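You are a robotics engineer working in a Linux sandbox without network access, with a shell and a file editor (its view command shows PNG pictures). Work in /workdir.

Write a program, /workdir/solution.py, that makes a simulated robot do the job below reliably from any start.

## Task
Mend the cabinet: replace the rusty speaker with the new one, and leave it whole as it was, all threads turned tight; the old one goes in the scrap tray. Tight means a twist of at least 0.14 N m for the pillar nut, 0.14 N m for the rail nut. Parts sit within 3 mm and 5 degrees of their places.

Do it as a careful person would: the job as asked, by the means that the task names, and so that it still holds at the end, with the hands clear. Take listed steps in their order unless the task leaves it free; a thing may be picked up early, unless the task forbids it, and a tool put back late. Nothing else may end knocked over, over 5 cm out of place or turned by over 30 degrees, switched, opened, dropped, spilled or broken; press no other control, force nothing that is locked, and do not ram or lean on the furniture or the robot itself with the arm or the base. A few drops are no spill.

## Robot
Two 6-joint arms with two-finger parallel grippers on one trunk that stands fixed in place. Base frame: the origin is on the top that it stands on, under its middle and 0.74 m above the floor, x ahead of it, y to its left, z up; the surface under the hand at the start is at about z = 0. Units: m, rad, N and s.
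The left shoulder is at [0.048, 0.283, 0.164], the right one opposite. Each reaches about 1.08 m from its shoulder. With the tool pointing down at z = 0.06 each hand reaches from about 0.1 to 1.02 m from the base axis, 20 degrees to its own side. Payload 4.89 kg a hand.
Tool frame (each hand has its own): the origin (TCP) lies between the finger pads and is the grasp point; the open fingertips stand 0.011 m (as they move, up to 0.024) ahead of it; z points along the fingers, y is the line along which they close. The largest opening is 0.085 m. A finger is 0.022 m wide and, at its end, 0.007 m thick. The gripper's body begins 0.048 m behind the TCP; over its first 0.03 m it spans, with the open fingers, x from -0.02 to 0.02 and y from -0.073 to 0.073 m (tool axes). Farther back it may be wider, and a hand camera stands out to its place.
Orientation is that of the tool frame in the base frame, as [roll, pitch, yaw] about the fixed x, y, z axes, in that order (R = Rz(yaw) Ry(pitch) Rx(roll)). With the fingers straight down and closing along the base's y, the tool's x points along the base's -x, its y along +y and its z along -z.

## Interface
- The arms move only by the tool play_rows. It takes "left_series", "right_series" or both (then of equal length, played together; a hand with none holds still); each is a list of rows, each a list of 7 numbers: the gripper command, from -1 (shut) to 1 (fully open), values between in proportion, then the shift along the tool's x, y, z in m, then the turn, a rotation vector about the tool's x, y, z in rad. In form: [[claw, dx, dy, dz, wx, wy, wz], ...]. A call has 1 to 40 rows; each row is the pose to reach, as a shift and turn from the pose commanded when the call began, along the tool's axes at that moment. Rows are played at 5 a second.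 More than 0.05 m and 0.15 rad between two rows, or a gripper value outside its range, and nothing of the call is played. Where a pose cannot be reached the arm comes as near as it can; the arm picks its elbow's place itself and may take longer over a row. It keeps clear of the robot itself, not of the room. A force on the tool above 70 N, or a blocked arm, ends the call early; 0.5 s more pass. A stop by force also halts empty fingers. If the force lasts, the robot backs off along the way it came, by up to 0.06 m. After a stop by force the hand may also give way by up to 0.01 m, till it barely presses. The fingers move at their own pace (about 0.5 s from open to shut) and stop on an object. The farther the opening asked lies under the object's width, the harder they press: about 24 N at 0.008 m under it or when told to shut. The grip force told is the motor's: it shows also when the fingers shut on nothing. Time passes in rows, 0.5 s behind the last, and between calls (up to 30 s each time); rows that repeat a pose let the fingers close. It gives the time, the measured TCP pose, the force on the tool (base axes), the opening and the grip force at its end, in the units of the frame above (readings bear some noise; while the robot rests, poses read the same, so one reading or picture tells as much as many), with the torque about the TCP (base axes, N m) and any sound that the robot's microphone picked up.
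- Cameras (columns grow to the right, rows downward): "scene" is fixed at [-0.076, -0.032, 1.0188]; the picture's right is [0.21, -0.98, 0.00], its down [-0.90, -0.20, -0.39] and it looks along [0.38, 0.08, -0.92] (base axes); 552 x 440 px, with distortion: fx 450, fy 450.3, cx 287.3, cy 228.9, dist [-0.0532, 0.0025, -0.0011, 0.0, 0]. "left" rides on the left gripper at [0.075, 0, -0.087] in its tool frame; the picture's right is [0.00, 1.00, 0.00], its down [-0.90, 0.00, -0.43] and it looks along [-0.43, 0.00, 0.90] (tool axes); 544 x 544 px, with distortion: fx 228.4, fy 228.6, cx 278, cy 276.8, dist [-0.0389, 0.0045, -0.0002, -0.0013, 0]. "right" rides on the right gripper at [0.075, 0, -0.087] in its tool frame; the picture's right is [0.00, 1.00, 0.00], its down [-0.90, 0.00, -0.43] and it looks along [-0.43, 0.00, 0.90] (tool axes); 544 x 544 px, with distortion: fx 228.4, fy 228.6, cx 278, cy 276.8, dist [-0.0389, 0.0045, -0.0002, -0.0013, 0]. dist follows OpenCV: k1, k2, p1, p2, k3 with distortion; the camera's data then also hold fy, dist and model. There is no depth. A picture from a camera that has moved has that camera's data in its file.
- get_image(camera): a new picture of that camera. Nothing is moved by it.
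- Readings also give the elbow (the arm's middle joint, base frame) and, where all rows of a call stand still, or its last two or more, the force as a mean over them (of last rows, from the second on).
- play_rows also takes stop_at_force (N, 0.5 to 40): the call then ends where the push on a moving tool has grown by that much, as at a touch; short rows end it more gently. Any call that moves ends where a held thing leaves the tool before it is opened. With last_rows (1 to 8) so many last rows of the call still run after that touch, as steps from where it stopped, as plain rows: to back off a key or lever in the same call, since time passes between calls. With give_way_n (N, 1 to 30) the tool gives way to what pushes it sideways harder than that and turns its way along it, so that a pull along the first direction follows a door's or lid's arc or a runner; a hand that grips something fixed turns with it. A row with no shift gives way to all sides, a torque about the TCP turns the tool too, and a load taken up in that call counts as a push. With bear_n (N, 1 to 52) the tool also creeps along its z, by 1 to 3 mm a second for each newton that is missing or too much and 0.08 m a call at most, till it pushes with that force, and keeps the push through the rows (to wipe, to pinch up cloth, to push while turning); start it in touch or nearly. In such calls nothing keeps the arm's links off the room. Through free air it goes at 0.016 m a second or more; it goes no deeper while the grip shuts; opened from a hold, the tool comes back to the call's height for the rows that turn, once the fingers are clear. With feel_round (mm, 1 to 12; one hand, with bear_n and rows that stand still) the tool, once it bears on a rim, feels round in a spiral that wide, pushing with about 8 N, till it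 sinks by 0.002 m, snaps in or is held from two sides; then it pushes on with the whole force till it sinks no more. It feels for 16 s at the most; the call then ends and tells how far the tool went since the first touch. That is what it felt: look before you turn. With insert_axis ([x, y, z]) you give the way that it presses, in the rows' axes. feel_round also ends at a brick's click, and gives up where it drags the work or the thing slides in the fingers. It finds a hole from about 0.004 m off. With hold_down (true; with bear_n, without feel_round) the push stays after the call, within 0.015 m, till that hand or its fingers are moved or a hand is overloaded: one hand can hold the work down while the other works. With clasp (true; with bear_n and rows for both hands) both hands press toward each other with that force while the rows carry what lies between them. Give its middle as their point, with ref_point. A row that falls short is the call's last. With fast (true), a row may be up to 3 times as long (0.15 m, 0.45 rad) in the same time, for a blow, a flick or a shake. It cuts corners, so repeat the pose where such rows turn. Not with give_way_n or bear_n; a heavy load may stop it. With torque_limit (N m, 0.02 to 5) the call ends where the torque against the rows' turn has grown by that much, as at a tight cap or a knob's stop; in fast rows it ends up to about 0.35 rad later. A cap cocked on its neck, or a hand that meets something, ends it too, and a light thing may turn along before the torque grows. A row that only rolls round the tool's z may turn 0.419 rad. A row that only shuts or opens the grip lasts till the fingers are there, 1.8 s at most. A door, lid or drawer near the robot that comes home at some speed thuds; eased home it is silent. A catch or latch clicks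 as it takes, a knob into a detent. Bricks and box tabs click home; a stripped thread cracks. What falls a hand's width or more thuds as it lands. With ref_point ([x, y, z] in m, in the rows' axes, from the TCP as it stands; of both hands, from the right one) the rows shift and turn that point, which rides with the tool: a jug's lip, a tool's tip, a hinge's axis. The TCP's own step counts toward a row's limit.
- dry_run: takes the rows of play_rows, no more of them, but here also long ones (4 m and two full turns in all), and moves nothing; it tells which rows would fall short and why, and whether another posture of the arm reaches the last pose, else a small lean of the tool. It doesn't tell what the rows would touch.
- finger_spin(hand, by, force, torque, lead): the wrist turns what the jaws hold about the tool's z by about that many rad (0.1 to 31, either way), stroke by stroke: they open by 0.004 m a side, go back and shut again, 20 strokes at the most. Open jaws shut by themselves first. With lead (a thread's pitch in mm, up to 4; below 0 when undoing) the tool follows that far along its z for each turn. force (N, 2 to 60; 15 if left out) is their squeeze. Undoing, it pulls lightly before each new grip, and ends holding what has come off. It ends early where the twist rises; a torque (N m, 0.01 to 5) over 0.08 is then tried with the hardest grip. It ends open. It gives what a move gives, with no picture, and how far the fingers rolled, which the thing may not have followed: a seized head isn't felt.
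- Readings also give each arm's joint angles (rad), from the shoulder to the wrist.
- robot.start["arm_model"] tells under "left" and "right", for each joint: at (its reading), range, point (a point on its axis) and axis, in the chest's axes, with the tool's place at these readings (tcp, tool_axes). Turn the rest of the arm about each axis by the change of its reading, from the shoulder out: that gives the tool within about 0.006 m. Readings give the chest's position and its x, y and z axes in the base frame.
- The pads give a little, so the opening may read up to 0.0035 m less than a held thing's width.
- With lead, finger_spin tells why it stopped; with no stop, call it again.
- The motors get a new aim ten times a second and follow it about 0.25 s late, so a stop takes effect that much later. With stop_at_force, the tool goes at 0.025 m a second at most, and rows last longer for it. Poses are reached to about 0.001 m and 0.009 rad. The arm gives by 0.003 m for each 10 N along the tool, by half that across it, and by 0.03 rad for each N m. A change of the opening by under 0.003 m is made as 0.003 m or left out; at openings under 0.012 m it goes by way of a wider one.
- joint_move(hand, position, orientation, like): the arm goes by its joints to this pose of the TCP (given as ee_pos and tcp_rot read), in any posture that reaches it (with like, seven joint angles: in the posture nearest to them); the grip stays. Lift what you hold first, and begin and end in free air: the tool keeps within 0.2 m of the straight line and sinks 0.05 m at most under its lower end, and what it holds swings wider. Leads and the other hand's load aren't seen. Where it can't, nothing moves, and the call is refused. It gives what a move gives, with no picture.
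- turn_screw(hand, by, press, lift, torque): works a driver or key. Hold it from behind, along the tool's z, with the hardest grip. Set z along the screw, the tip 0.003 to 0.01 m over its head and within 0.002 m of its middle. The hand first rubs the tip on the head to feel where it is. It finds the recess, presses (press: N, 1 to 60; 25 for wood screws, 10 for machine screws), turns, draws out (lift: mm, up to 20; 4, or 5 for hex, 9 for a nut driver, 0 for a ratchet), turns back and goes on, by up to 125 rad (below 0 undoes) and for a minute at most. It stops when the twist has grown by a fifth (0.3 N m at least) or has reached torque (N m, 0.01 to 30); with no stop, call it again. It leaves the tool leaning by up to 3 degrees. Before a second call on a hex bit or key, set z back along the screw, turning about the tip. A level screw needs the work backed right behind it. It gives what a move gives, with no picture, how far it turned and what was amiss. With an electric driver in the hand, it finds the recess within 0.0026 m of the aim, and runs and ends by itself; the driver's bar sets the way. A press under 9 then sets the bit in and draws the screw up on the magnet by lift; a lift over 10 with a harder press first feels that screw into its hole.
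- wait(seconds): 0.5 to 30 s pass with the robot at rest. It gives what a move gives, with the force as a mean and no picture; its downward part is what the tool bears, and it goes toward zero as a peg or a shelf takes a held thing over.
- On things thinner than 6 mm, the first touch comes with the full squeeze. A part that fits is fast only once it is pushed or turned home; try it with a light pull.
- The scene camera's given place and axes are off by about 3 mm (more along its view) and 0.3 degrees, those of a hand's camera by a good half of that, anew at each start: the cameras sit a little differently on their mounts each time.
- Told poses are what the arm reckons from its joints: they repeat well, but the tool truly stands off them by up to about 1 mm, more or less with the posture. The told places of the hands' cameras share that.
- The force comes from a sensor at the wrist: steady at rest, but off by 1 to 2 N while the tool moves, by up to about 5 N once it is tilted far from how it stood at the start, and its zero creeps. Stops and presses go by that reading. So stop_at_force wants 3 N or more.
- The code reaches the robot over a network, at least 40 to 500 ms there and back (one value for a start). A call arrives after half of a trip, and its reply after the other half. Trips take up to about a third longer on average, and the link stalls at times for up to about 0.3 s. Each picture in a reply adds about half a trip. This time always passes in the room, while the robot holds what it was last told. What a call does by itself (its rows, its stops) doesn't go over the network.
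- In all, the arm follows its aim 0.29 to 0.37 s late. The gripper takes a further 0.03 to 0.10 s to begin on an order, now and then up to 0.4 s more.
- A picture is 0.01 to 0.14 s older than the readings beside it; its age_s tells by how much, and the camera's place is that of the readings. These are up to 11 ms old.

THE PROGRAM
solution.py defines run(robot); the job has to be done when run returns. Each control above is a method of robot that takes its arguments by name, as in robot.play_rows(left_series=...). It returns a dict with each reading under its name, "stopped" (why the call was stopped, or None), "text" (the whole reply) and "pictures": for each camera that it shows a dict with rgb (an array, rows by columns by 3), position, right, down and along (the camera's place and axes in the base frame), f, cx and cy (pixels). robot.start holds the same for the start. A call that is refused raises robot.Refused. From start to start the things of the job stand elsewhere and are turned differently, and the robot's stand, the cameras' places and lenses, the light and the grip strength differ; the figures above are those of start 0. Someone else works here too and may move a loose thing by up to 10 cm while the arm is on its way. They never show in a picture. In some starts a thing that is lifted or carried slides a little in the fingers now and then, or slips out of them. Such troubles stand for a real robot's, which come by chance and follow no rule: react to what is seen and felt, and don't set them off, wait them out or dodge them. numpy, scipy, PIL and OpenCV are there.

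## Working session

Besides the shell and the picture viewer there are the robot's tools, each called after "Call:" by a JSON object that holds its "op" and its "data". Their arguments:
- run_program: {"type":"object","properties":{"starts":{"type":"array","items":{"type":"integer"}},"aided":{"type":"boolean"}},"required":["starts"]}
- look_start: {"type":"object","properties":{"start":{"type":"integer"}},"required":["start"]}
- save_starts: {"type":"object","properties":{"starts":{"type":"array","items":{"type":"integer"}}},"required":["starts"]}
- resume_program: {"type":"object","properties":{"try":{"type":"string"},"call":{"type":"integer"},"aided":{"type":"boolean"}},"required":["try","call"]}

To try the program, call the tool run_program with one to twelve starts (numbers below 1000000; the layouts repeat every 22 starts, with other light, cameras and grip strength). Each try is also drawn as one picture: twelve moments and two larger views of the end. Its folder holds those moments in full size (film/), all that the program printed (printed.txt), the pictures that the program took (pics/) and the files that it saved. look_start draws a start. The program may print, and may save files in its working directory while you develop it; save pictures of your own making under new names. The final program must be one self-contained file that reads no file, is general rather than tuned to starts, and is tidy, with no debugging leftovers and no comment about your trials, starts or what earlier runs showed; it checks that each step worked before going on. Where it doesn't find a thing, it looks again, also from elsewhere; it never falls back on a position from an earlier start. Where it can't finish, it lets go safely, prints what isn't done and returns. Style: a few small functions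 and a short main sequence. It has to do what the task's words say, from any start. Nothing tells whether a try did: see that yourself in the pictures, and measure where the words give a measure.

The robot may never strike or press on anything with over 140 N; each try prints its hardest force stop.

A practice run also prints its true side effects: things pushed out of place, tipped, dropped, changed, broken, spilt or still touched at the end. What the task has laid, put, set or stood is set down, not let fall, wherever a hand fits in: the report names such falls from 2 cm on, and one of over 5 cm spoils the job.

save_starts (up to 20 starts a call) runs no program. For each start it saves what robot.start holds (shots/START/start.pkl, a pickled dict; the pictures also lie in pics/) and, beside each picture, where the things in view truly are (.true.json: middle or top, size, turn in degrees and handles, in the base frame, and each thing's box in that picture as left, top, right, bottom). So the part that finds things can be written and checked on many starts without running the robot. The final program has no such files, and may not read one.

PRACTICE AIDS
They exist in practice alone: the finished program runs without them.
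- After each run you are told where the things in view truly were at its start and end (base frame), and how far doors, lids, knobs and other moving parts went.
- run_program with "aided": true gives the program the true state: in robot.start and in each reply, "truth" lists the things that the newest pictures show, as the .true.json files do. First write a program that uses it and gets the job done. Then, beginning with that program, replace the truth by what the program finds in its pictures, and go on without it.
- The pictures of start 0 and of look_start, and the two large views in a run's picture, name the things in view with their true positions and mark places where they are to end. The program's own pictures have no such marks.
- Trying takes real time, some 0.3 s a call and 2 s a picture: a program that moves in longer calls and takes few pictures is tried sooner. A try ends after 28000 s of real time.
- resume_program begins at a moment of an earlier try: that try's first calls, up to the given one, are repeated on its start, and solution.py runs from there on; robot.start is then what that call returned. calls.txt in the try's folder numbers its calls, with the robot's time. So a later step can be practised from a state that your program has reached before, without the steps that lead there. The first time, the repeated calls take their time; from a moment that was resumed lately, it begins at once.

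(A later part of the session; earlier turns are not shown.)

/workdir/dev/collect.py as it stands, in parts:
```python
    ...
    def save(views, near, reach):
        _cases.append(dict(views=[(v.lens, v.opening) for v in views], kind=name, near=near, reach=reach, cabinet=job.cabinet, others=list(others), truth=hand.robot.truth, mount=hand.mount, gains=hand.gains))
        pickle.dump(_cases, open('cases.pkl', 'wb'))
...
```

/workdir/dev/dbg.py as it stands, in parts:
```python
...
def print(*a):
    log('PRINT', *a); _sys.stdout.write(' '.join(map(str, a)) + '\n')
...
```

Call:
{"op": "run_program", "data": {"starts": [97,98,99,100,101,102,103,104,105,106,107,108]}}

```text
start 97: the program ran to its end; ended at 1437 s after 643 calls; force stops 0; side effects: none; picture: runs/032_start97/film.png
truly, at the start (base frame, m): practice cabinet middle [0.207, -0.024, 0.054], turned -79.0 degrees; new speaker middle [0.034, 0.246, 0.026], turned -77.0 degrees; back rail middle [0.195, -0.026, 0.09], turned -79.0 degrees; pillar nut middle [0.146, 0.007, 0.05], turned -79.0 degrees; pillar nut middle [0.228, 0.023, 0.05], turned -79.0 degrees; pillar nut middle [0.162, -0.076, 0.05], turned -79.0 degrees; pillar nut middle [0.244, -0.059, 0.05], turned -79.0 degrees; rail nut middle [0.17, 0.1, 0.104], turned -79.0 degrees; rail nut middle [0.22, -0.153, 0.104], turned -79.0 degrees; rusty speaker middle [0.195, -0.026, 0.042], turned -79.0 degrees; scrap tray top [0.243, 0.25, 0.004], turned -90.0 degrees; leaflet middle [0.536, -0.149, 0.133], turned -86.0 degrees; scrap tray middle [0.243, 0.25, 0.014], turned -90.0 degrees
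truly, at the end (base frame, m): practice cabinet middle [0.205, -0.026, 0.054], turned -79.0 degrees; new speaker middle [0.193, -0.029, 0.042], turned -79.0 degrees; back rail middle [0.192, -0.029, 0.09], turned -79.0 degrees; pillar nut middle [0.143, 0.005, 0.05], turned -57.0 degrees; pillar nut middle [0.226, 0.02, 0.05], turned -47.0 degrees; pillar nut middle [0.159, -0.078, 0.05], turned -36.0 degrees; pillar nut middle [0.241, -0.062, 0.05], turned -38.0 degrees; rail nut middle [0.169, 0.098, 0.104], turned -57.0 degrees; rail nut middle [0.216, -0.156, 0.104], turned -47.0 degrees; rusty speaker middle [0.243, 0.249, 0.03], turned -90.0 degrees; scrap tray middle [0.243, 0.25, 0.014], turned -90.0 degrees
the rusty speaker slipped out of the fingers
A pillar nut is tight at 0.27 N m.
A pillar nut is tight at 0.26 N m.
A pillar nut is tight at 0.25 N m.
A pillar nut is tight at 0.25 N m.
A rail nut is tight at 0.27 N m.
A rail nut is tight at 0.29 N m.
The speaker is replaced and all nuts are tight.

start 98: the program ran to its end; ended at 1396 s after 602 calls; force stops 0; side effects: none; picture: runs/032_start98/film.png
truly, at the start (base frame, m): practice cabinet middle [0.235, -0.028, 0.054], turned -109.0 degrees; new speaker middle [0.067, 0.231, 0.026], turned -72.0 degrees; back rail middle [0.223, -0.024, 0.09], turned -109.0 degrees; pillar nut middle [0.197, 0.029, 0.05], turned -109.0 degrees; pillar nut middle [0.277, 0.002, 0.05], turned -109.0 degrees; pillar nut middle [0.17, -0.05, 0.05], turned -109.0 degrees; pillar nut middle [0.249, -0.078, 0.05], turned -109.0 degrees; rail nut middle [0.266, 0.098, 0.104], turned -109.0 degrees; rail nut middle [0.181, -0.146, 0.104], turned -109.0 degrees; rusty speaker middle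 [0.223, -0.024, 0.042], turned -109.0 degrees; scrap tray top [0.243, 0.25, 0.004], turned -90.0 degrees; leaflet middle [0.515, 0.032, 0.133], turned -89.0 degrees
truly, at the end (base frame, m): practice cabinet middle [0.233, -0.03, 0.054], turned -109.0 degrees; new speaker middle [0.221, -0.025, 0.042], turned -109.0 degrees; back rail middle [0.221, -0.025, 0.09], turned -109.0 degrees; pillar nut middle [0.195, 0.028, 0.05], turned -113.0 degrees; pillar nut middle [0.275, 0.0, 0.05], turned -101.0 degrees; pillar nut middle [0.168, -0.051, 0.05], turned -117.0 degrees; pillar nut middle [0.247, -0.079, 0.05], turned -116.0 degrees; rail nut middle [0.264, 0.096, 0.104], turned -135.0 degrees; rail nut middle [0.178, -0.147, 0.104], turned -111.0 degrees; rusty speaker middle [0.243, 0.25, 0.03], turned -90.0 degrees; scrap tray middle [0.243, 0.25, 0.014], turned -90.0 degrees; leaflet middle [0.515, 0.032, 0.133], turned -89.0 degrees
A pillar nut is tight at 0.30 N m.
A pillar nut is tight at 0.25 N m.
A pillar nut is tight at 0.26 N m.
A pillar nut is tight at 0.26 N m.
A rail nut is tight at 0.28 N m.
A rail nut is tight at 0.26 N m.
The speaker is replaced and all nuts are tight.

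start 99: the program ran to its end; ended at 1401 s after 615 calls; force stops 0; side effects: none; picture: runs/032_start99/film.png
truly, at the start (base frame, m): practice cabinet middle [0.207, -0.043, 0.054], turned -101.0 degrees; new speaker middle [0.06, 0.194, 0.026], turned -69.0 degrees; back rail middle [0.195, -0.041, 0.09], turned -101.0 degrees; pillar nut middle [0.161, 0.008, 0.05], turned -101.0 degrees; pillar nut middle [0.244, -0.008, 0.05], turned -101.0 degrees; pillar nut middle [0.145, -0.074, 0.05], turned -101.0 degrees; pillar nut middle [0.228, -0.09, 0.05], turned -101.0 degrees; rail nut middle [0.219, 0.086, 0.104], turned -101.0 degrees; rail nut middle [0.17, -0.168, 0.104], turned -101.0 degrees; rusty speaker middle [0.195, -0.041, 0.042], turned -101.0 degrees; scrap tray top [0.243, 0.25, 0.004], turned -90.0 degrees; leaflet middle [0.504, -0.068, 0.133], turned -92.0 degrees
truly, at the end (base frame, m): practice cabinet middle [0.206, -0.047, 0.054], turned -101.0 degrees; new speaker middle [0.194, -0.045, 0.042], turned -101.0 degrees; back rail middle [0.193, -0.045, 0.09], turned -101.0 degrees; pillar nut middle [0.16, 0.005, 0.05], turned -106.0 degrees; pillar nut middle [0.243, -0.011, 0.05], turned -102.0 degrees; pillar nut middle [0.144, -0.077, 0.05], turned -105.0 degrees; pillar nut middle [0.226, -0.094, 0.05], turned -81.0 degrees; rail nut middle [0.218, 0.082, 0.104], turned -104.0 degrees; rail nut middle [0.168, -0.171, 0.104], turned -88.0 degrees; rusty speaker middle [0.242, 0.248, 0.03], turned -90.0 degrees; scrap tray middle [0.243, 0.25, 0.014], turned -90.0 degrees; leaflet middle [0.504, -0.068, 0.133], turned -92.0 degrees
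A pillar nut is tight at 0.25 N m.
A pillar nut is tight at 0.25 N m.
A pillar nut is tight at 0.24 N m.
A pillar nut is tight at 0.26 N m.
A rail nut is tight at 0.29 N m.
A rail nut is tight at 0.25 N m.
The speaker is replaced and all nuts are tight.

start 100: the program ran to its end; ended at 1477 s after 650 calls; force stops 0; side effects: none; picture: runs/032_start100/film.png
truly, at the start (base frame, m): practice cabinet middle [0.223, -0.008, 0.054], turned -87.0 degrees; new speaker middle [0.047, 0.23, 0.026], turned -86.0 degrees; back rail middle [0.21, -0.009, 0.09], turned -87.0 degrees; pillar nut middle [0.166, 0.031, 0.05], turned -87.0 degrees; pillar nut middle [0.25, 0.035, 0.05], turned -87.0 degrees; pillar nut middle [0.17, -0.053, 0.05], turned -87.0 degrees; pillar nut middle [0.254, -0.048, 0.05], turned -87.0 degrees; rail nut middle [0.203, 0.12, 0.104], turned -87.0 degrees; rail nut middle [0.217, -0.138, 0.104], turned -87.0 degrees; rusty speaker middle [0.21, -0.009, 0.042], turned -87.0 degrees; scrap tray top [0.243, 0.25, 0.004], turned -90.0 degrees; leaflet middle [0.53, 0.04, 0.133], turned -100.0 degrees; scrap tray middle [0.243, 0.25, 0.014], turned -90.0 degrees
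truly, at the end (base frame, m): practice cabinet middle [0.22, -0.01, 0.054], turned -88.0 degrees; new speaker middle [0.208, -0.01, 0.042], turned -88.0 degrees; back rail middle [0.208, -0.011, 0.09], turned -88.0 degrees; pillar nut middle [0.164, 0.029, 0.05], turned -73.0 degrees; pillar nut middle [0.248, 0.033, 0.05], turned -72.0 degrees; pillar nut middle [0.168, -0.055, 0.05], turned -72.0 degrees; pillar nut middle [0.251, -0.051, 0.05], turned -41.0 degrees; rail nut middle [0.202, 0.118, 0.104], turned -84.0 degrees; rail nut middle [0.213, -0.14, 0.104], turned -53.0 degrees; rusty speaker middle [0.244, 0.249, 0.03], turned -90.0 degrees; scrap tray middle [0.243, 0.25, 0.014], turned -90.0 degrees; leaflet middle [0.53, 0.04, 0.133], turned -100.0 degrees
the rail slipped out of the fingers
A pillar nut is tight at 0.24 N m.
A pillar nut is tight at 0.21 N m.
A pillar nut is tight at 0.23 N m.
A pillar nut is tight at 0.26 N m.
A rail nut is tight at 0.24 N m.
A rail nut is tight at 0.30 N m.
The speaker is replaced and all nuts are tight.

start 101: the program ran to its end; ended at 1376 s after 591 calls; force stops 0; side effects: none; picture: runs/032_start101/film.png
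truly, at the start (base frame, m): practice cabinet middle [0.197, -0.017, 0.054], turned -81.0 degrees; new speaker middle [0.064, 0.208, 0.026], turned -91.0 degrees; back rail middle [0.185, -0.019, 0.09], turned -81.0 degrees; pillar nut middle [0.137, 0.016, 0.05], turned -81.0 degrees; pillar nut middle [0.22, 0.029, 0.05], turned -81.0 degrees; pillar nut middle [0.15, -0.067, 0.05], turned -81.0 degrees; pillar nut middle [0.233, -0.054, 0.05], turned -81.0 degrees; rail nut middle [0.165, 0.108, 0.104], turned -81.0 degrees; rail nut middle [0.205, -0.146, 0.104], turned -81.0 degrees; rusty speaker middle [0.185, -0.019, 0.042], turned -81.0 degrees; scrap tray top [0.243, 0.25, 0.004], turned -90.0 degrees; leaflet middle [0.526, -0.059, 0.133], turned -80.0 degrees; scrap tray middle [0.243, 0.25, 0.014], turned -90.0 degrees
truly, at the end (base frame, m): practice cabinet middle [0.194, -0.02, 0.054], turned -81.0 degrees; new speaker middle [0.182, -0.022, 0.042], turned -81.0 degrees; back rail middle [0.182, -0.022, 0.09], turned -81.0 degrees; pillar nut middle [0.134, 0.014, 0.05], turned -71.0 degrees; pillar nut middle [0.217, 0.026, 0.05], turned -46.0 degrees; pillar nut middle [0.147, -0.069, 0.05], turned -51.0 degrees; pillar nut middle [0.23, -0.057, 0.05], turned -36.0 degrees; rail nut middle [0.162, 0.106, 0.104], turned -64.0 degrees; rail nut middle [0.202, -0.149, 0.104], turned -88.0 degrees; rusty speaker middle [0.242, 0.25, 0.03], turned -90.0 degrees; scrap tray top [0.243, 0.25, 0.004], turned -90.0 degrees; scrap tray middle [0.243, 0.25, 0.014], turned -90.0 degrees; leaflet middle [0.526, -0.059, 0.133], turned -80.0 degrees
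A pillar nut is tight at 0.25 N m.
A pillar nut is tight at 0.27 N m.
A pillar nut is tight at 0.25 N m.
A pillar nut is tight at 0.26 N m.
A rail nut is tight at 0.26 N m.
A rail nut is tight at 0.25 N m.
The speaker is replaced and all nuts are tight.

start 102: the program ran to its end; ended at 1410 s after 601 calls; force stops 0; side effects: none; picture: runs/032_start102/film.png
truly, at the start (base frame, m): practice cabinet middle [0.187, -0.048, 0.054], turned -91.0 degrees; new speaker middle [0.059, 0.238, 0.026], turned -44.0 degrees; back rail middle [0.174, -0.047, 0.09], turned -91.0 degrees; pillar nut middle [0.133, -0.005, 0.05], turned -91.0 degrees; pillar nut middle [0.217, -0.006, 0.05], turned -91.0 degrees; pillar nut middle [0.132, -0.089, 0.05], turned -91.0 degrees; pillar nut middle [0.216, -0.09, 0.05], turned -91.0 degrees; rail nut middle [0.176, 0.082, 0.104], turned -91.0 degrees; rail nut middle [0.173, -0.176, 0.104], turned -91.0 degrees; rusty speaker middle [0.174, -0.047, 0.042], turned -91.0 degrees; scrap tray top [0.243, 0.25, 0.004], turned -90.0 degrees; leaflet middle [0.549, -0.137, 0.133], turned -94.0 degrees; scrap tray middle [0.243, 0.25, 0.014], turned -90.0 degrees
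truly, at the end (base frame, m): practice cabinet middle [0.184, -0.049, 0.054], turned -90.0 degrees; new speaker middle [0.171, -0.048, 0.042], turned -90.0 degrees; back rail middle [0.172, -0.049, 0.09], turned -90.0 degrees; pillar nut middle [0.129, -0.007, 0.05], turned -95.0 degrees; pillar nut middle [0.213, -0.007, 0.05], turned -85.0 degrees; pillar nut middle [0.129, -0.091, 0.05], turned -70.0 degrees; pillar nut middle [0.213, -0.091, 0.05], turned -71.0 degrees; rail nut middle [0.171, 0.08, 0.104], turned -104.0 degrees; rail nut middle [0.171, -0.178, 0.104], turned -62.0 degrees; rusty speaker middle [0.244, 0.248, 0.03], turned -90.0 degrees; scrap tray middle [0.243, 0.25, 0.014], turned -90.0 degrees
A pillar nut is tight at 0.28 N m.
A pillar nut is tight at 0.24 N m.
A pillar nut is tight at 0.29 N m.
A pillar nut is tight at 0.28 N m.
A rail nut is tight at 0.24 N m.
A rail nut is tight at 0.25 N m.
The speaker is replaced and all nuts are tight.

start 103: the program ran to its end; ended at 1361 s after 653 calls; force stops 0; side effects: none; picture: runs/032_start103/film.png
truly, at the start (base frame, m): practice cabinet middle [0.216, -0.032, 0.054], turned -97.0 degrees; new speaker middle [0.029, 0.207, 0.026], turned -87.0 degrees; back rail middle [0.204, -0.031, 0.09], turned -97.0 degrees; pillar nut middle [0.167, 0.016, 0.05], turned -97.0 degrees; pillar nut middle [0.251, 0.006, 0.05], turned -97.0 degrees; pillar nut middle [0.157, -0.067, 0.05], turned -97.0 degrees; pillar nut middle [0.241, -0.078, 0.05], turned -97.0 degrees; rail nut middle [0.219, 0.097, 0.104], turned -97.0 degrees; rail nut middle [0.188, -0.159, 0.104], turned -97.0 degrees; rusty speaker middle [0.204, -0.031, 0.042], turned -97.0 degrees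; scrap tray top [0.243, 0.25, 0.004], turned -90.0 degrees; leaflet middle [0.512, -0.075, 0.133], turned -77.0 degrees
truly, at the end (base frame, m): practice cabinet middle [0.215, -0.035, 0.054], turned -97.0 degrees; new speaker middle [0.202, -0.032, 0.042], turned -97.0 degrees; back rail middle [0.202, -0.033, 0.09], turned -98.0 degrees; pillar nut middle [0.166, 0.014, 0.05], turned -74.0 degrees; pillar nut middle [0.249, 0.003, 0.05], turned -78.0 degrees; pillar nut middle [0.155, -0.069, 0.05], turned -77.0 degrees; pillar nut middle [0.238, -0.08, 0.05], turned -77.0 degrees; rail nut middle [0.219, 0.095, 0.104], turned -81.0 degrees; rail nut middle [0.186, -0.161, 0.104], turned -81.0 degrees; rusty speaker middle [0.243, 0.249, 0.03], turned -90.0 degrees; scrap tray middle [0.243, 0.25, 0.014], turned -90.0 degrees; leaflet middle [0.512, -0.075, 0.133], turned -77.0 degrees
A pillar nut is tight at 0.24 N m.
A pillar nut is tight at 0.22 N m.
A pillar nut is tight at 0.25 N m.
A pillar nut is tight at 0.22 N m.
A rail nut is tight at 0.22 N m.
A rail nut is tight at 0.25 N m.
The speaker is replaced and all nuts are tight.

start 104: the program ran to its end; ended at 1395 s after 624 calls; force stops 0; side effects: none; picture: runs/032_start104/film.png
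truly, at the start (base frame, m): practice cabinet middle [0.201, -0.047, 0.054], turned -89.0 degrees; new speaker middle [0.07, 0.19, 0.026], turned -99.0 degrees; back rail middle [0.188, -0.047, 0.09], turned -89.0 degrees; pillar nut middle [0.145, -0.006, 0.05], turned -89.0 degrees; pillar nut middle [0.229, -0.004, 0.05], turned -89.0 degrees; pillar nut middle [0.147, -0.09, 0.05], turned -89.0 degrees; pillar nut middle [0.231, -0.088, 0.05], turned -89.0 degrees; rail nut middle [0.185, 0.082, 0.104], turned -89.0 degrees; rail nut middle [0.191, -0.176, 0.104], turned -89.0 degrees; rusty speaker middle [0.188, -0.047, 0.042], turned -89.0 degrees; scrap tray top [0.243, 0.25, 0.004], turned -90.0 degrees; leaflet middle [0.548, 0.067, 0.133], turned -92.0 degrees; scrap tray middle [0.243, 0.25, 0.014], turned -90.0 degrees
truly, at the end (base frame, m): practice cabinet middle [0.199, -0.049, 0.054], turned -89.0 degrees; new speaker middle [0.187, -0.049, 0.042], turned -89.0 degrees; back rail middle [0.186, -0.049, 0.09], turned -89.0 degrees; pillar nut middle [0.143, -0.008, 0.05], turned -93.0 degrees; pillar nut middle [0.227, -0.006, 0.05], turned -96.0 degrees; pillar nut middle [0.145, -0.092, 0.05], turned -93.0 degrees; pillar nut middle [0.229, -0.09, 0.05], turned -94.0 degrees; rail nut middle [0.184, 0.08, 0.104], turned -78.0 degrees; rail nut middle [0.188, -0.178, 0.104], turned -58.0 degrees; rusty speaker middle [0.243, 0.25, 0.03], turned -90.0 degrees; scrap tray middle [0.243, 0.25, 0.014], turned -90.0 degrees; leaflet middle [0.548, 0.067, 0.133], turned -92.0 degrees
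A pillar nut is tight at 0.29 N m.
A pillar nut is tight at 0.26 N m.
A pillar nut is tight at 0.26 N m.
A pillar nut is tight at 0.25 N m.
A rail nut is tight at 0.27 N m.
A rail nut is tight at 0.25 N m.
The speaker is replaced and all nuts are tight.

start 105: the program ran to its end; ended at 1383 s after 631 calls; force stops 0; side effects: none; picture: runs/032_start105/film.png
truly, at the start (base frame, m): practice cabinet middle [0.204, -0.055, 0.054], turned -97.0 degrees; new speaker middle [0.063, 0.197, 0.026], turned -78.0 degrees; back rail middle [0.192, -0.054, 0.09], turned -97.0 degrees; pillar nut middle [0.155, -0.007, 0.05], turned -97.0 degrees; pillar nut middle [0.238, -0.017, 0.05], turned -97.0 degrees; pillar nut middle [0.145, -0.09, 0.05], turned -97.0 degrees; pillar nut middle [0.228, -0.1, 0.05], turned -97.0 degrees; rail nut middle [0.207, 0.074, 0.104], turned -97.0 degrees; rail nut middle [0.176, -0.182, 0.104], turned -97.0 degrees; rusty speaker middle [0.192, -0.054, 0.042], turned -97.0 degrees; scrap tray top [0.243, 0.25, 0.004], turned -90.0 degrees; leaflet middle [0.548, -0.001, 0.133], turned -84.0 degrees
truly, at the end (base frame, m): practice cabinet middle [0.202, -0.06, 0.054], turned -97.0 degrees; new speaker middle [0.189, -0.059, 0.042], turned -97.0 degrees; back rail middle [0.189, -0.059, 0.09], turned -97.0 degrees; pillar nut middle [0.152, -0.012, 0.05], turned -81.0 degrees; pillar nut middle [0.236, -0.022, 0.05], turned -77.0 degrees; pillar nut middle [0.142, -0.095, 0.05], turned -86.0 degrees; pillar nut middle [0.226, -0.106, 0.05], turned -100.0 degrees; rail nut middle [0.205, 0.069, 0.104], turned -81.0 degrees; rail nut middle [0.174, -0.187, 0.104], turned -52.0 degrees; rusty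 speaker middle [0.242, 0.25, 0.03], turned -90.0 degrees; scrap tray top [0.243, 0.25, 0.004], turned -90.0 degrees; scrap tray middle [0.243, 0.25, 0.014], turned -90.0 degrees; leaflet middle [0.548, -0.001, 0.133], turned -84.0 degrees
A pillar nut is tight at 0.26 N m.
A pillar nut is tight at 0.25 N m.
A pillar nut is tight at 0.30 N m.
A pillar nut is tight at 0.26 N m.
A rail nut is tight at 0.27 N m.
A rail nut is tight at 0.26 N m.
The speaker is replaced and all nuts are tight.

start 106: the program ran to its end; ended at 1392 s after 647 calls; force stops 0; side effects: none; picture: runs/032_start106/film.png
truly, at the start (base frame, m): practice cabinet middle [0.204, -0.012, 0.054], turned -92.0 degrees; new speaker middle [0.072, 0.261, 0.026], turned -92.0 degrees; back rail middle [0.191, -0.012, 0.09], turned -92.0 degrees; pillar nut middle [0.151, 0.032, 0.05], turned -92.0 degrees; pillar nut middle [0.235, 0.029, 0.05], turned -92.0 degrees; pillar nut middle [0.148, -0.052, 0.05], turned -92.0 degrees; pillar nut middle [0.231, -0.055, 0.05], turned -92.0 degrees; rail nut middle [0.196, 0.117, 0.104], turned -92.0 degrees; rail nut middle [0.186, -0.14, 0.104], turned -92.0 degrees; rusty speaker middle [0.191, -0.012, 0.042], turned -92.0 degrees; scrap tray top [0.243, 0.25, 0.004], turned -90.0 degrees; leaflet middle [0.539, -0.083, 0.133], turned -87.0 degrees; scrap tray middle [0.243, 0.25, 0.014], turned -90.0 degrees
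truly, at the end (base frame, m): practice cabinet middle [0.203, -0.015, 0.054], turned -93.0 degrees; new speaker middle [0.19, -0.014, 0.042], turned -93.0 degrees; back rail middle [0.19, -0.015, 0.09], turned -92.0 degrees; pillar nut middle [0.15, 0.029, 0.05], turned -75.0 degrees; pillar nut middle [0.234, 0.025, 0.05], turned -97.0 degrees; pillar nut middle [0.146, -0.055, 0.05], turned -73.0 degrees; pillar nut middle [0.23, -0.059, 0.05], turned -75.0 degrees; rail nut middle [0.196, 0.114, 0.104], turned -80.0 degrees; rail nut middle [0.184, -0.144, 0.104], turned -74.0 degrees; rusty speaker middle [0.243, 0.249, 0.03], turned -90.0 degrees; scrap tray top [0.243, 0.25, 0.004], turned -90.0 degrees; scrap tray middle [0.243, 0.25, 0.014], turned -90.0 degrees; leaflet middle [0.539, -0.083, 0.133], turned -87.0 degrees
A pillar nut is tight at 0.20 N m.
A pillar nut is tight at 0.22 N m.
A pillar nut is tight at 0.22 N m.
A pillar nut is tight at 0.21 N m.
A rail nut is tight at 0.27 N m.
A rail nut is tight at 0.25 N m.
The speaker is replaced and all nuts are tight.

start 107: the program ran to its end; ended at 1577 s after 615 calls; force stops 0; side effects: none; picture: runs/032_start107/film.png
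truly, at the start (base frame, m): practice cabinet middle [0.225, -0.016, 0.054], turned -91.0 degrees; new speaker middle [0.029, 0.23, 0.026], turned -86.0 degrees; back rail middle [0.212, -0.015, 0.09], turned -91.0 degrees; pillar nut middle [0.171, 0.027, 0.05], turned -91.0 degrees; pillar nut middle [0.255, 0.026, 0.05], turned -91.0 degrees; pillar nut middle [0.169, -0.057, 0.05], turned -91.0 degrees; pillar nut middle [0.253, -0.058, 0.05], turned -91.0 degrees; rail nut middle [0.214, 0.114, 0.104], turned -91.0 degrees; rail nut middle [0.21, -0.144, 0.104], turned -91.0 degrees; rusty speaker middle [0.212, -0.015, 0.042], turned -91.0 degrees; scrap tray top [0.243, 0.25, 0.004], turned -90.0 degrees; leaflet middle [0.5, -0.026, 0.133], turned -79.0 degrees
truly, at the end (base frame, m): practice cabinet middle [0.224, -0.018, 0.054], turned -91.0 degrees; new speaker middle [0.212, -0.018, 0.042], turned -91.0 degrees; back rail middle [0.212, -0.018, 0.09], turned -91.0 degrees; pillar nut middle [0.171, 0.025, 0.05], turned -72.0 degrees; pillar nut middle [0.255, 0.023, 0.05], turned -104.0 degrees; pillar nut middle [0.169, -0.059, 0.05], turned -77.0 degrees; pillar nut middle [0.253, -0.061, 0.05], turned -70.0 degrees; rail nut middle [0.215, 0.111, 0.104], turned -80.0 degrees; rail nut middle [0.209, -0.147, 0.104], turned -53.0 degrees; rusty speaker middle [0.243, 0.248, 0.03], turned -90.0 degrees; scrap tray middle [0.243, 0.25, 0.014], turned -90.0 degrees; leaflet middle [0.5, -0.026, 0.133], turned -79.0 degrees
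A pillar nut is tight at 0.24 N m.
A pillar nut is tight at 0.24 N m.
A pillar nut is tight at 0.25 N m.
A pillar nut is tight at 0.26 N m.
A rail nut is tight at 0.25 N m.
A rail nut is tight at 0.25 N m.
The speaker is replaced and all nuts are tight.

start 108: the program ran to its end; ended at 1339 s after 624 calls; force stops 0; side effects: none; picture: runs/032_start108/film.png
truly, at the start (base frame, m): practice cabinet middle [0.218, -0.036, 0.054], turned -81.0 degrees; new speaker middle [0.061, 0.23, 0.026], turned -56.0 degrees; back rail middle [0.205, -0.038, 0.09], turned -81.0 degrees; pillar nut middle [0.157, -0.003, 0.05], turned -81.0 degrees; pillar nut middle [0.24, 0.01, 0.05], turned -81.0 degrees; pillar nut middle [0.17, -0.086, 0.05], turned -81.0 degrees; pillar nut middle [0.253, -0.073, 0.05], turned -81.0 degrees; rail nut middle [0.185, 0.09, 0.104], turned -81.0 degrees; rail nut middle [0.225, -0.165, 0.104], turned -81.0 degrees; rusty speaker middle [0.205, -0.038, 0.042], turned -81.0 degrees; scrap tray top [0.243, 0.25, 0.004], turned -90.0 degrees; leaflet middle [0.524, -0.114, 0.133], turned -96.0 degrees
truly, at the end (base frame, m): practice cabinet middle [0.215, -0.035, 0.054], turned -81.0 degrees; new speaker middle [0.203, -0.036, 0.042], turned -81.0 degrees; back rail middle [0.202, -0.036, 0.09], turned -81.0 degrees; pillar nut middle [0.154, -0.001, 0.05], turned -65.0 degrees; pillar nut middle [0.237, 0.011, 0.05], turned -67.0 degrees; pillar nut middle [0.167, -0.084, 0.05], turned -69.0 degrees; pillar nut middle [0.25, -0.072, 0.05], turned -60.0 degrees; rail nut middle [0.183, 0.091, 0.104], turned -82.0 degrees; rusty speaker middle [0.243, 0.249, 0.03], turned -90.0 degrees; scrap tray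 top [0.243, 0.25, 0.004], turned -90.0 degrees; scrap tray middle [0.243, 0.25, 0.014], turned -90.0 degrees; leaflet middle [0.524, -0.114, 0.133], turned -96.0 degrees
A pillar nut is tight at 0.25 N m.
A pillar nut is tight at 0.28 N m.
A pillar nut is tight at 0.25 N m.
A pillar nut is tight at 0.28 N m.
A rail nut is tight at 0.31 N m.
A rail nut is tight at 0.24 N m.
The speaker is replaced and all nuts are tight.
```

View /workdir/runs/032_start108/film.png

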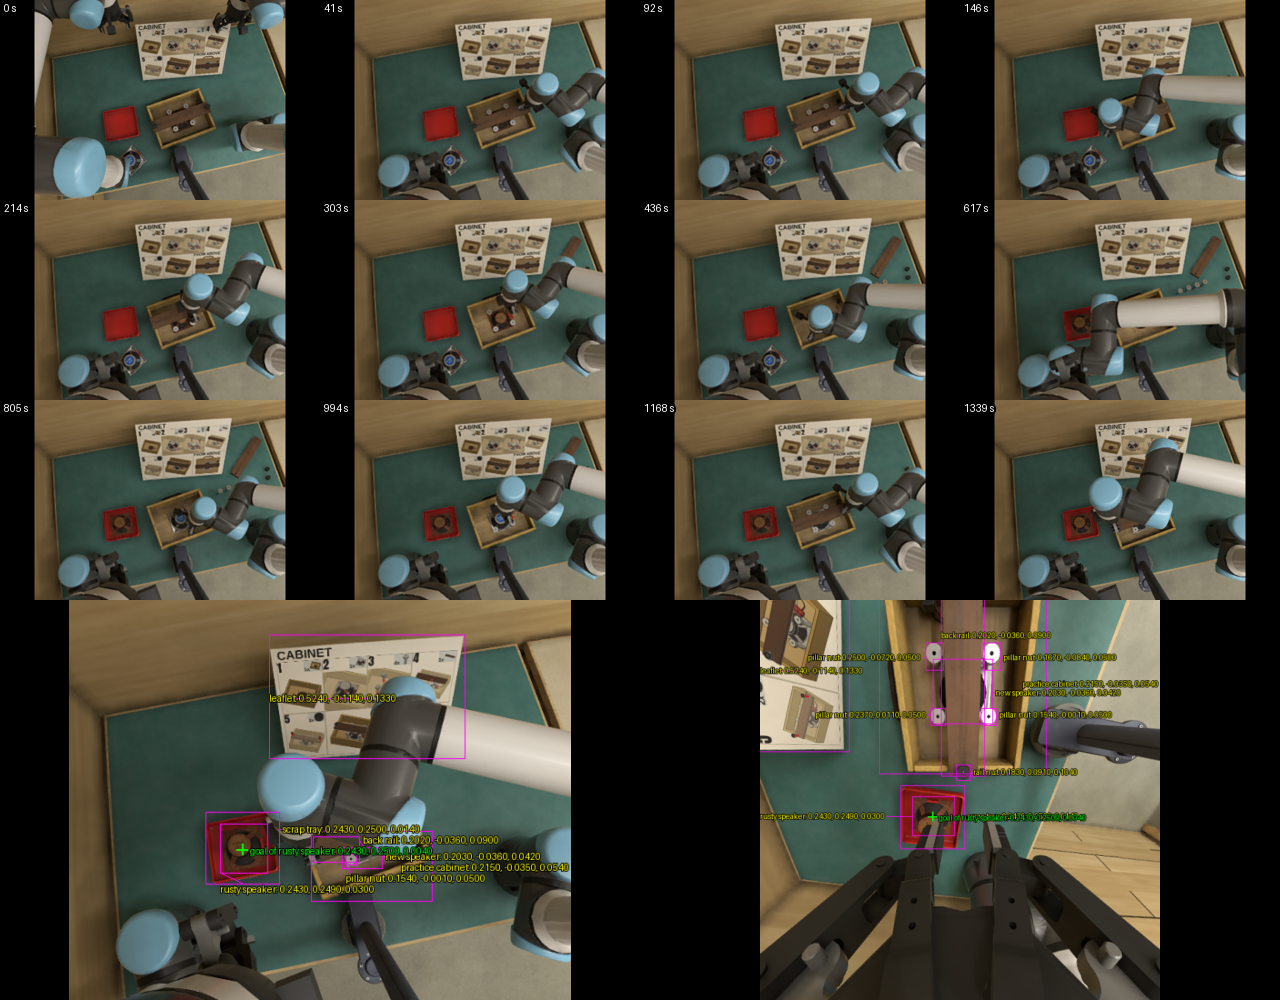

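```bash
cd /workdir; ls runs/032_start108 runs/032_start108/film; ls runs/032_start108/pics | tail -4; tail -5 runs/032_start108/calls.txt | cut -c1-200
```

```text
runs/032_start108:
calls.txt
film
film.png
pics
printed.txt
solution.py

runs/032_start108/film:
00_0s.png
01_41s.png
02_92s.png
03_146s.png
04_214s.png
05_303s.png
06_436s.png
07_617s.png
08_805s.png
09_994s.png
10_1168s.png
11_1339s.png
648_right.json
648_right.png
654_right.json
654_right.png
620 1333.5 s play_rows
621 1334.8 s play_rows
622 1335.8 s play_rows
623 1337.7 s play_rows
624 1339.2 s play_rows
```

```bash
cd /workdir/runs; python3 - <<'E'
import glob
from PIL import Image
import numpy as np
fs=sorted(glob.glob('032_start108/pics/*_right.png'))
print(fs[-6:])
a=[np.array(Image.open(f).convert('RGB'))[:400] for f in (fs[-5],fs[-4],fs[-3])]
Image.fromarray(np.hstack(a)).save('/tmp/m.png')
E
```

```text
['032_start108/pics/640_right.png', '032_start108/pics/642_right.png', '032_start108/pics/644_right.png', '032_start108/pics/646_right.png', '032_start108/pics/648_right.png', '032_start108/pics/654_right.png']
```

View /tmp/m.png

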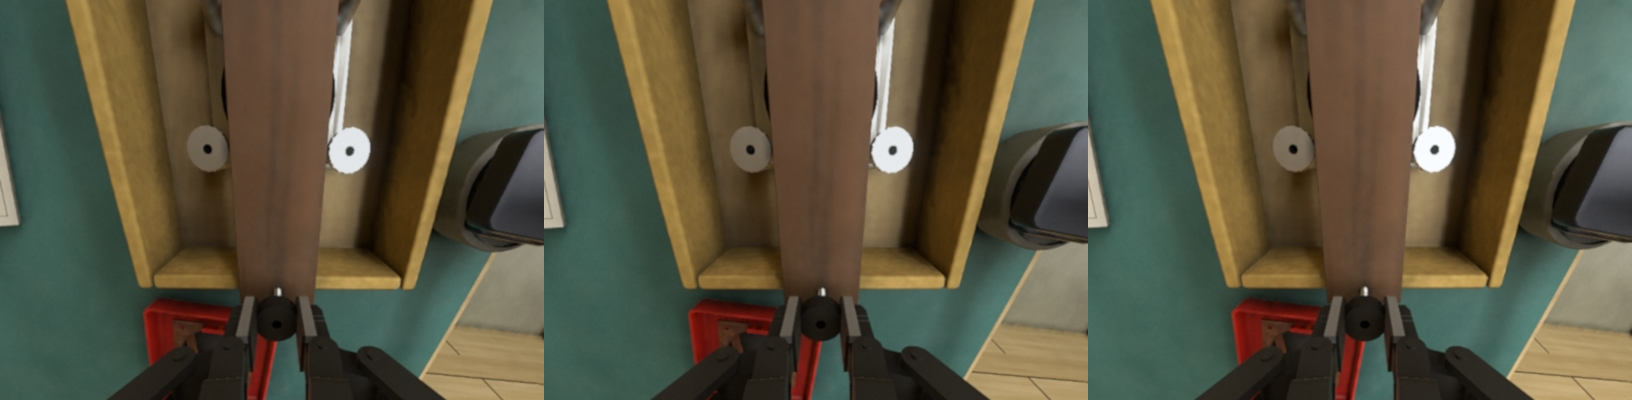

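View /workdir/runs/032_start100/film.png

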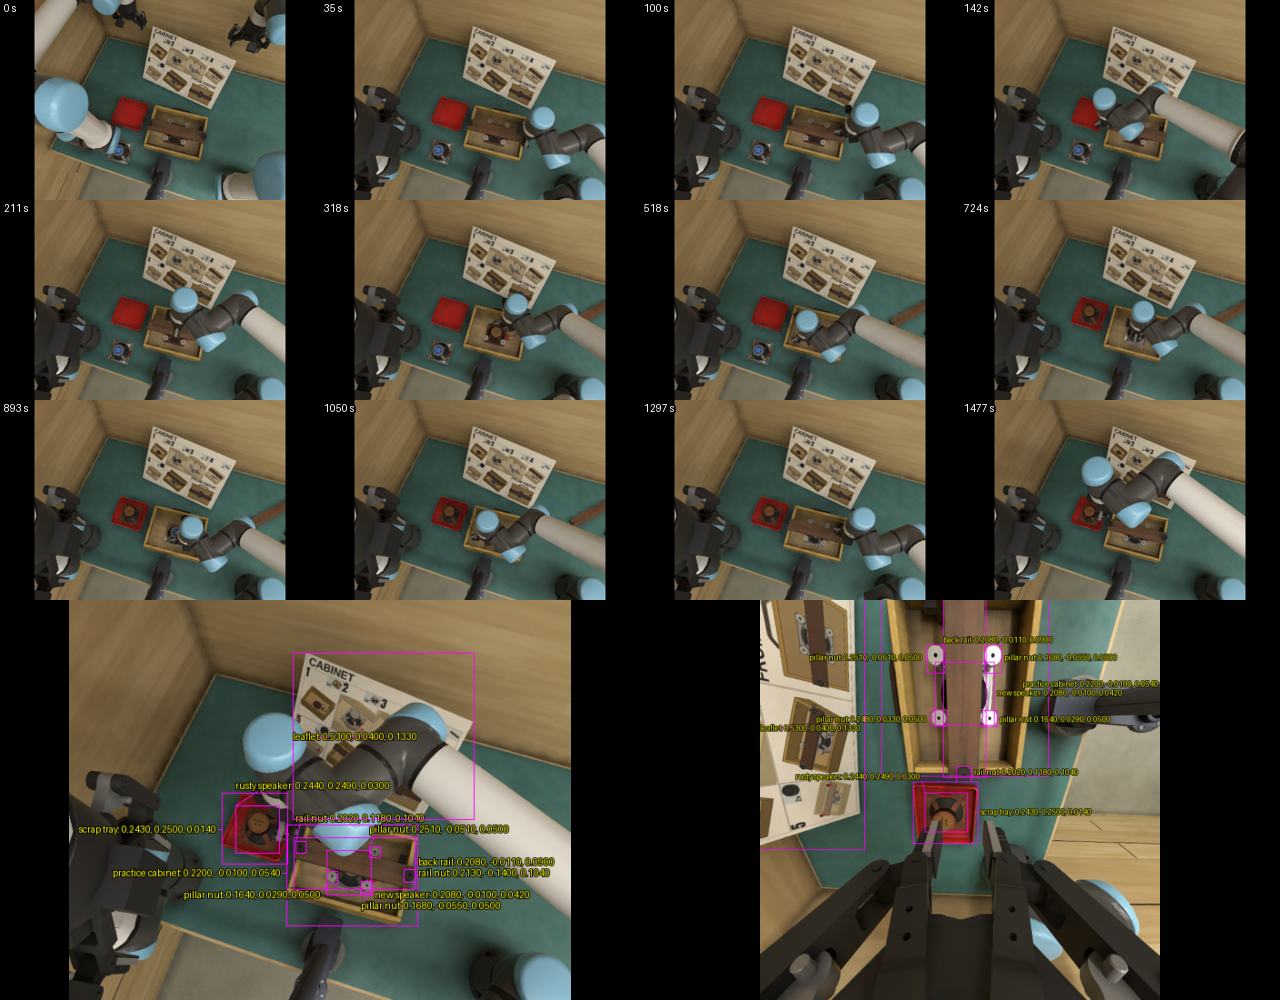

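```bash
cd /workdir/runs; python3 - <<'E'
import glob
from PIL import Image
import numpy as np
fs=sorted(glob.glob('032_start108/pics/*_right.png'))
a=[np.array(Image.open(f).convert('RGB'))[:400] for f in (fs[-8],fs[-7])]
Image.fromarray(np.hstack(a)).save('/tmp/m.png')
E
cmp /workdir/solution.py /workdir/dev/sol_v9.py
```

```text
(no output)
```

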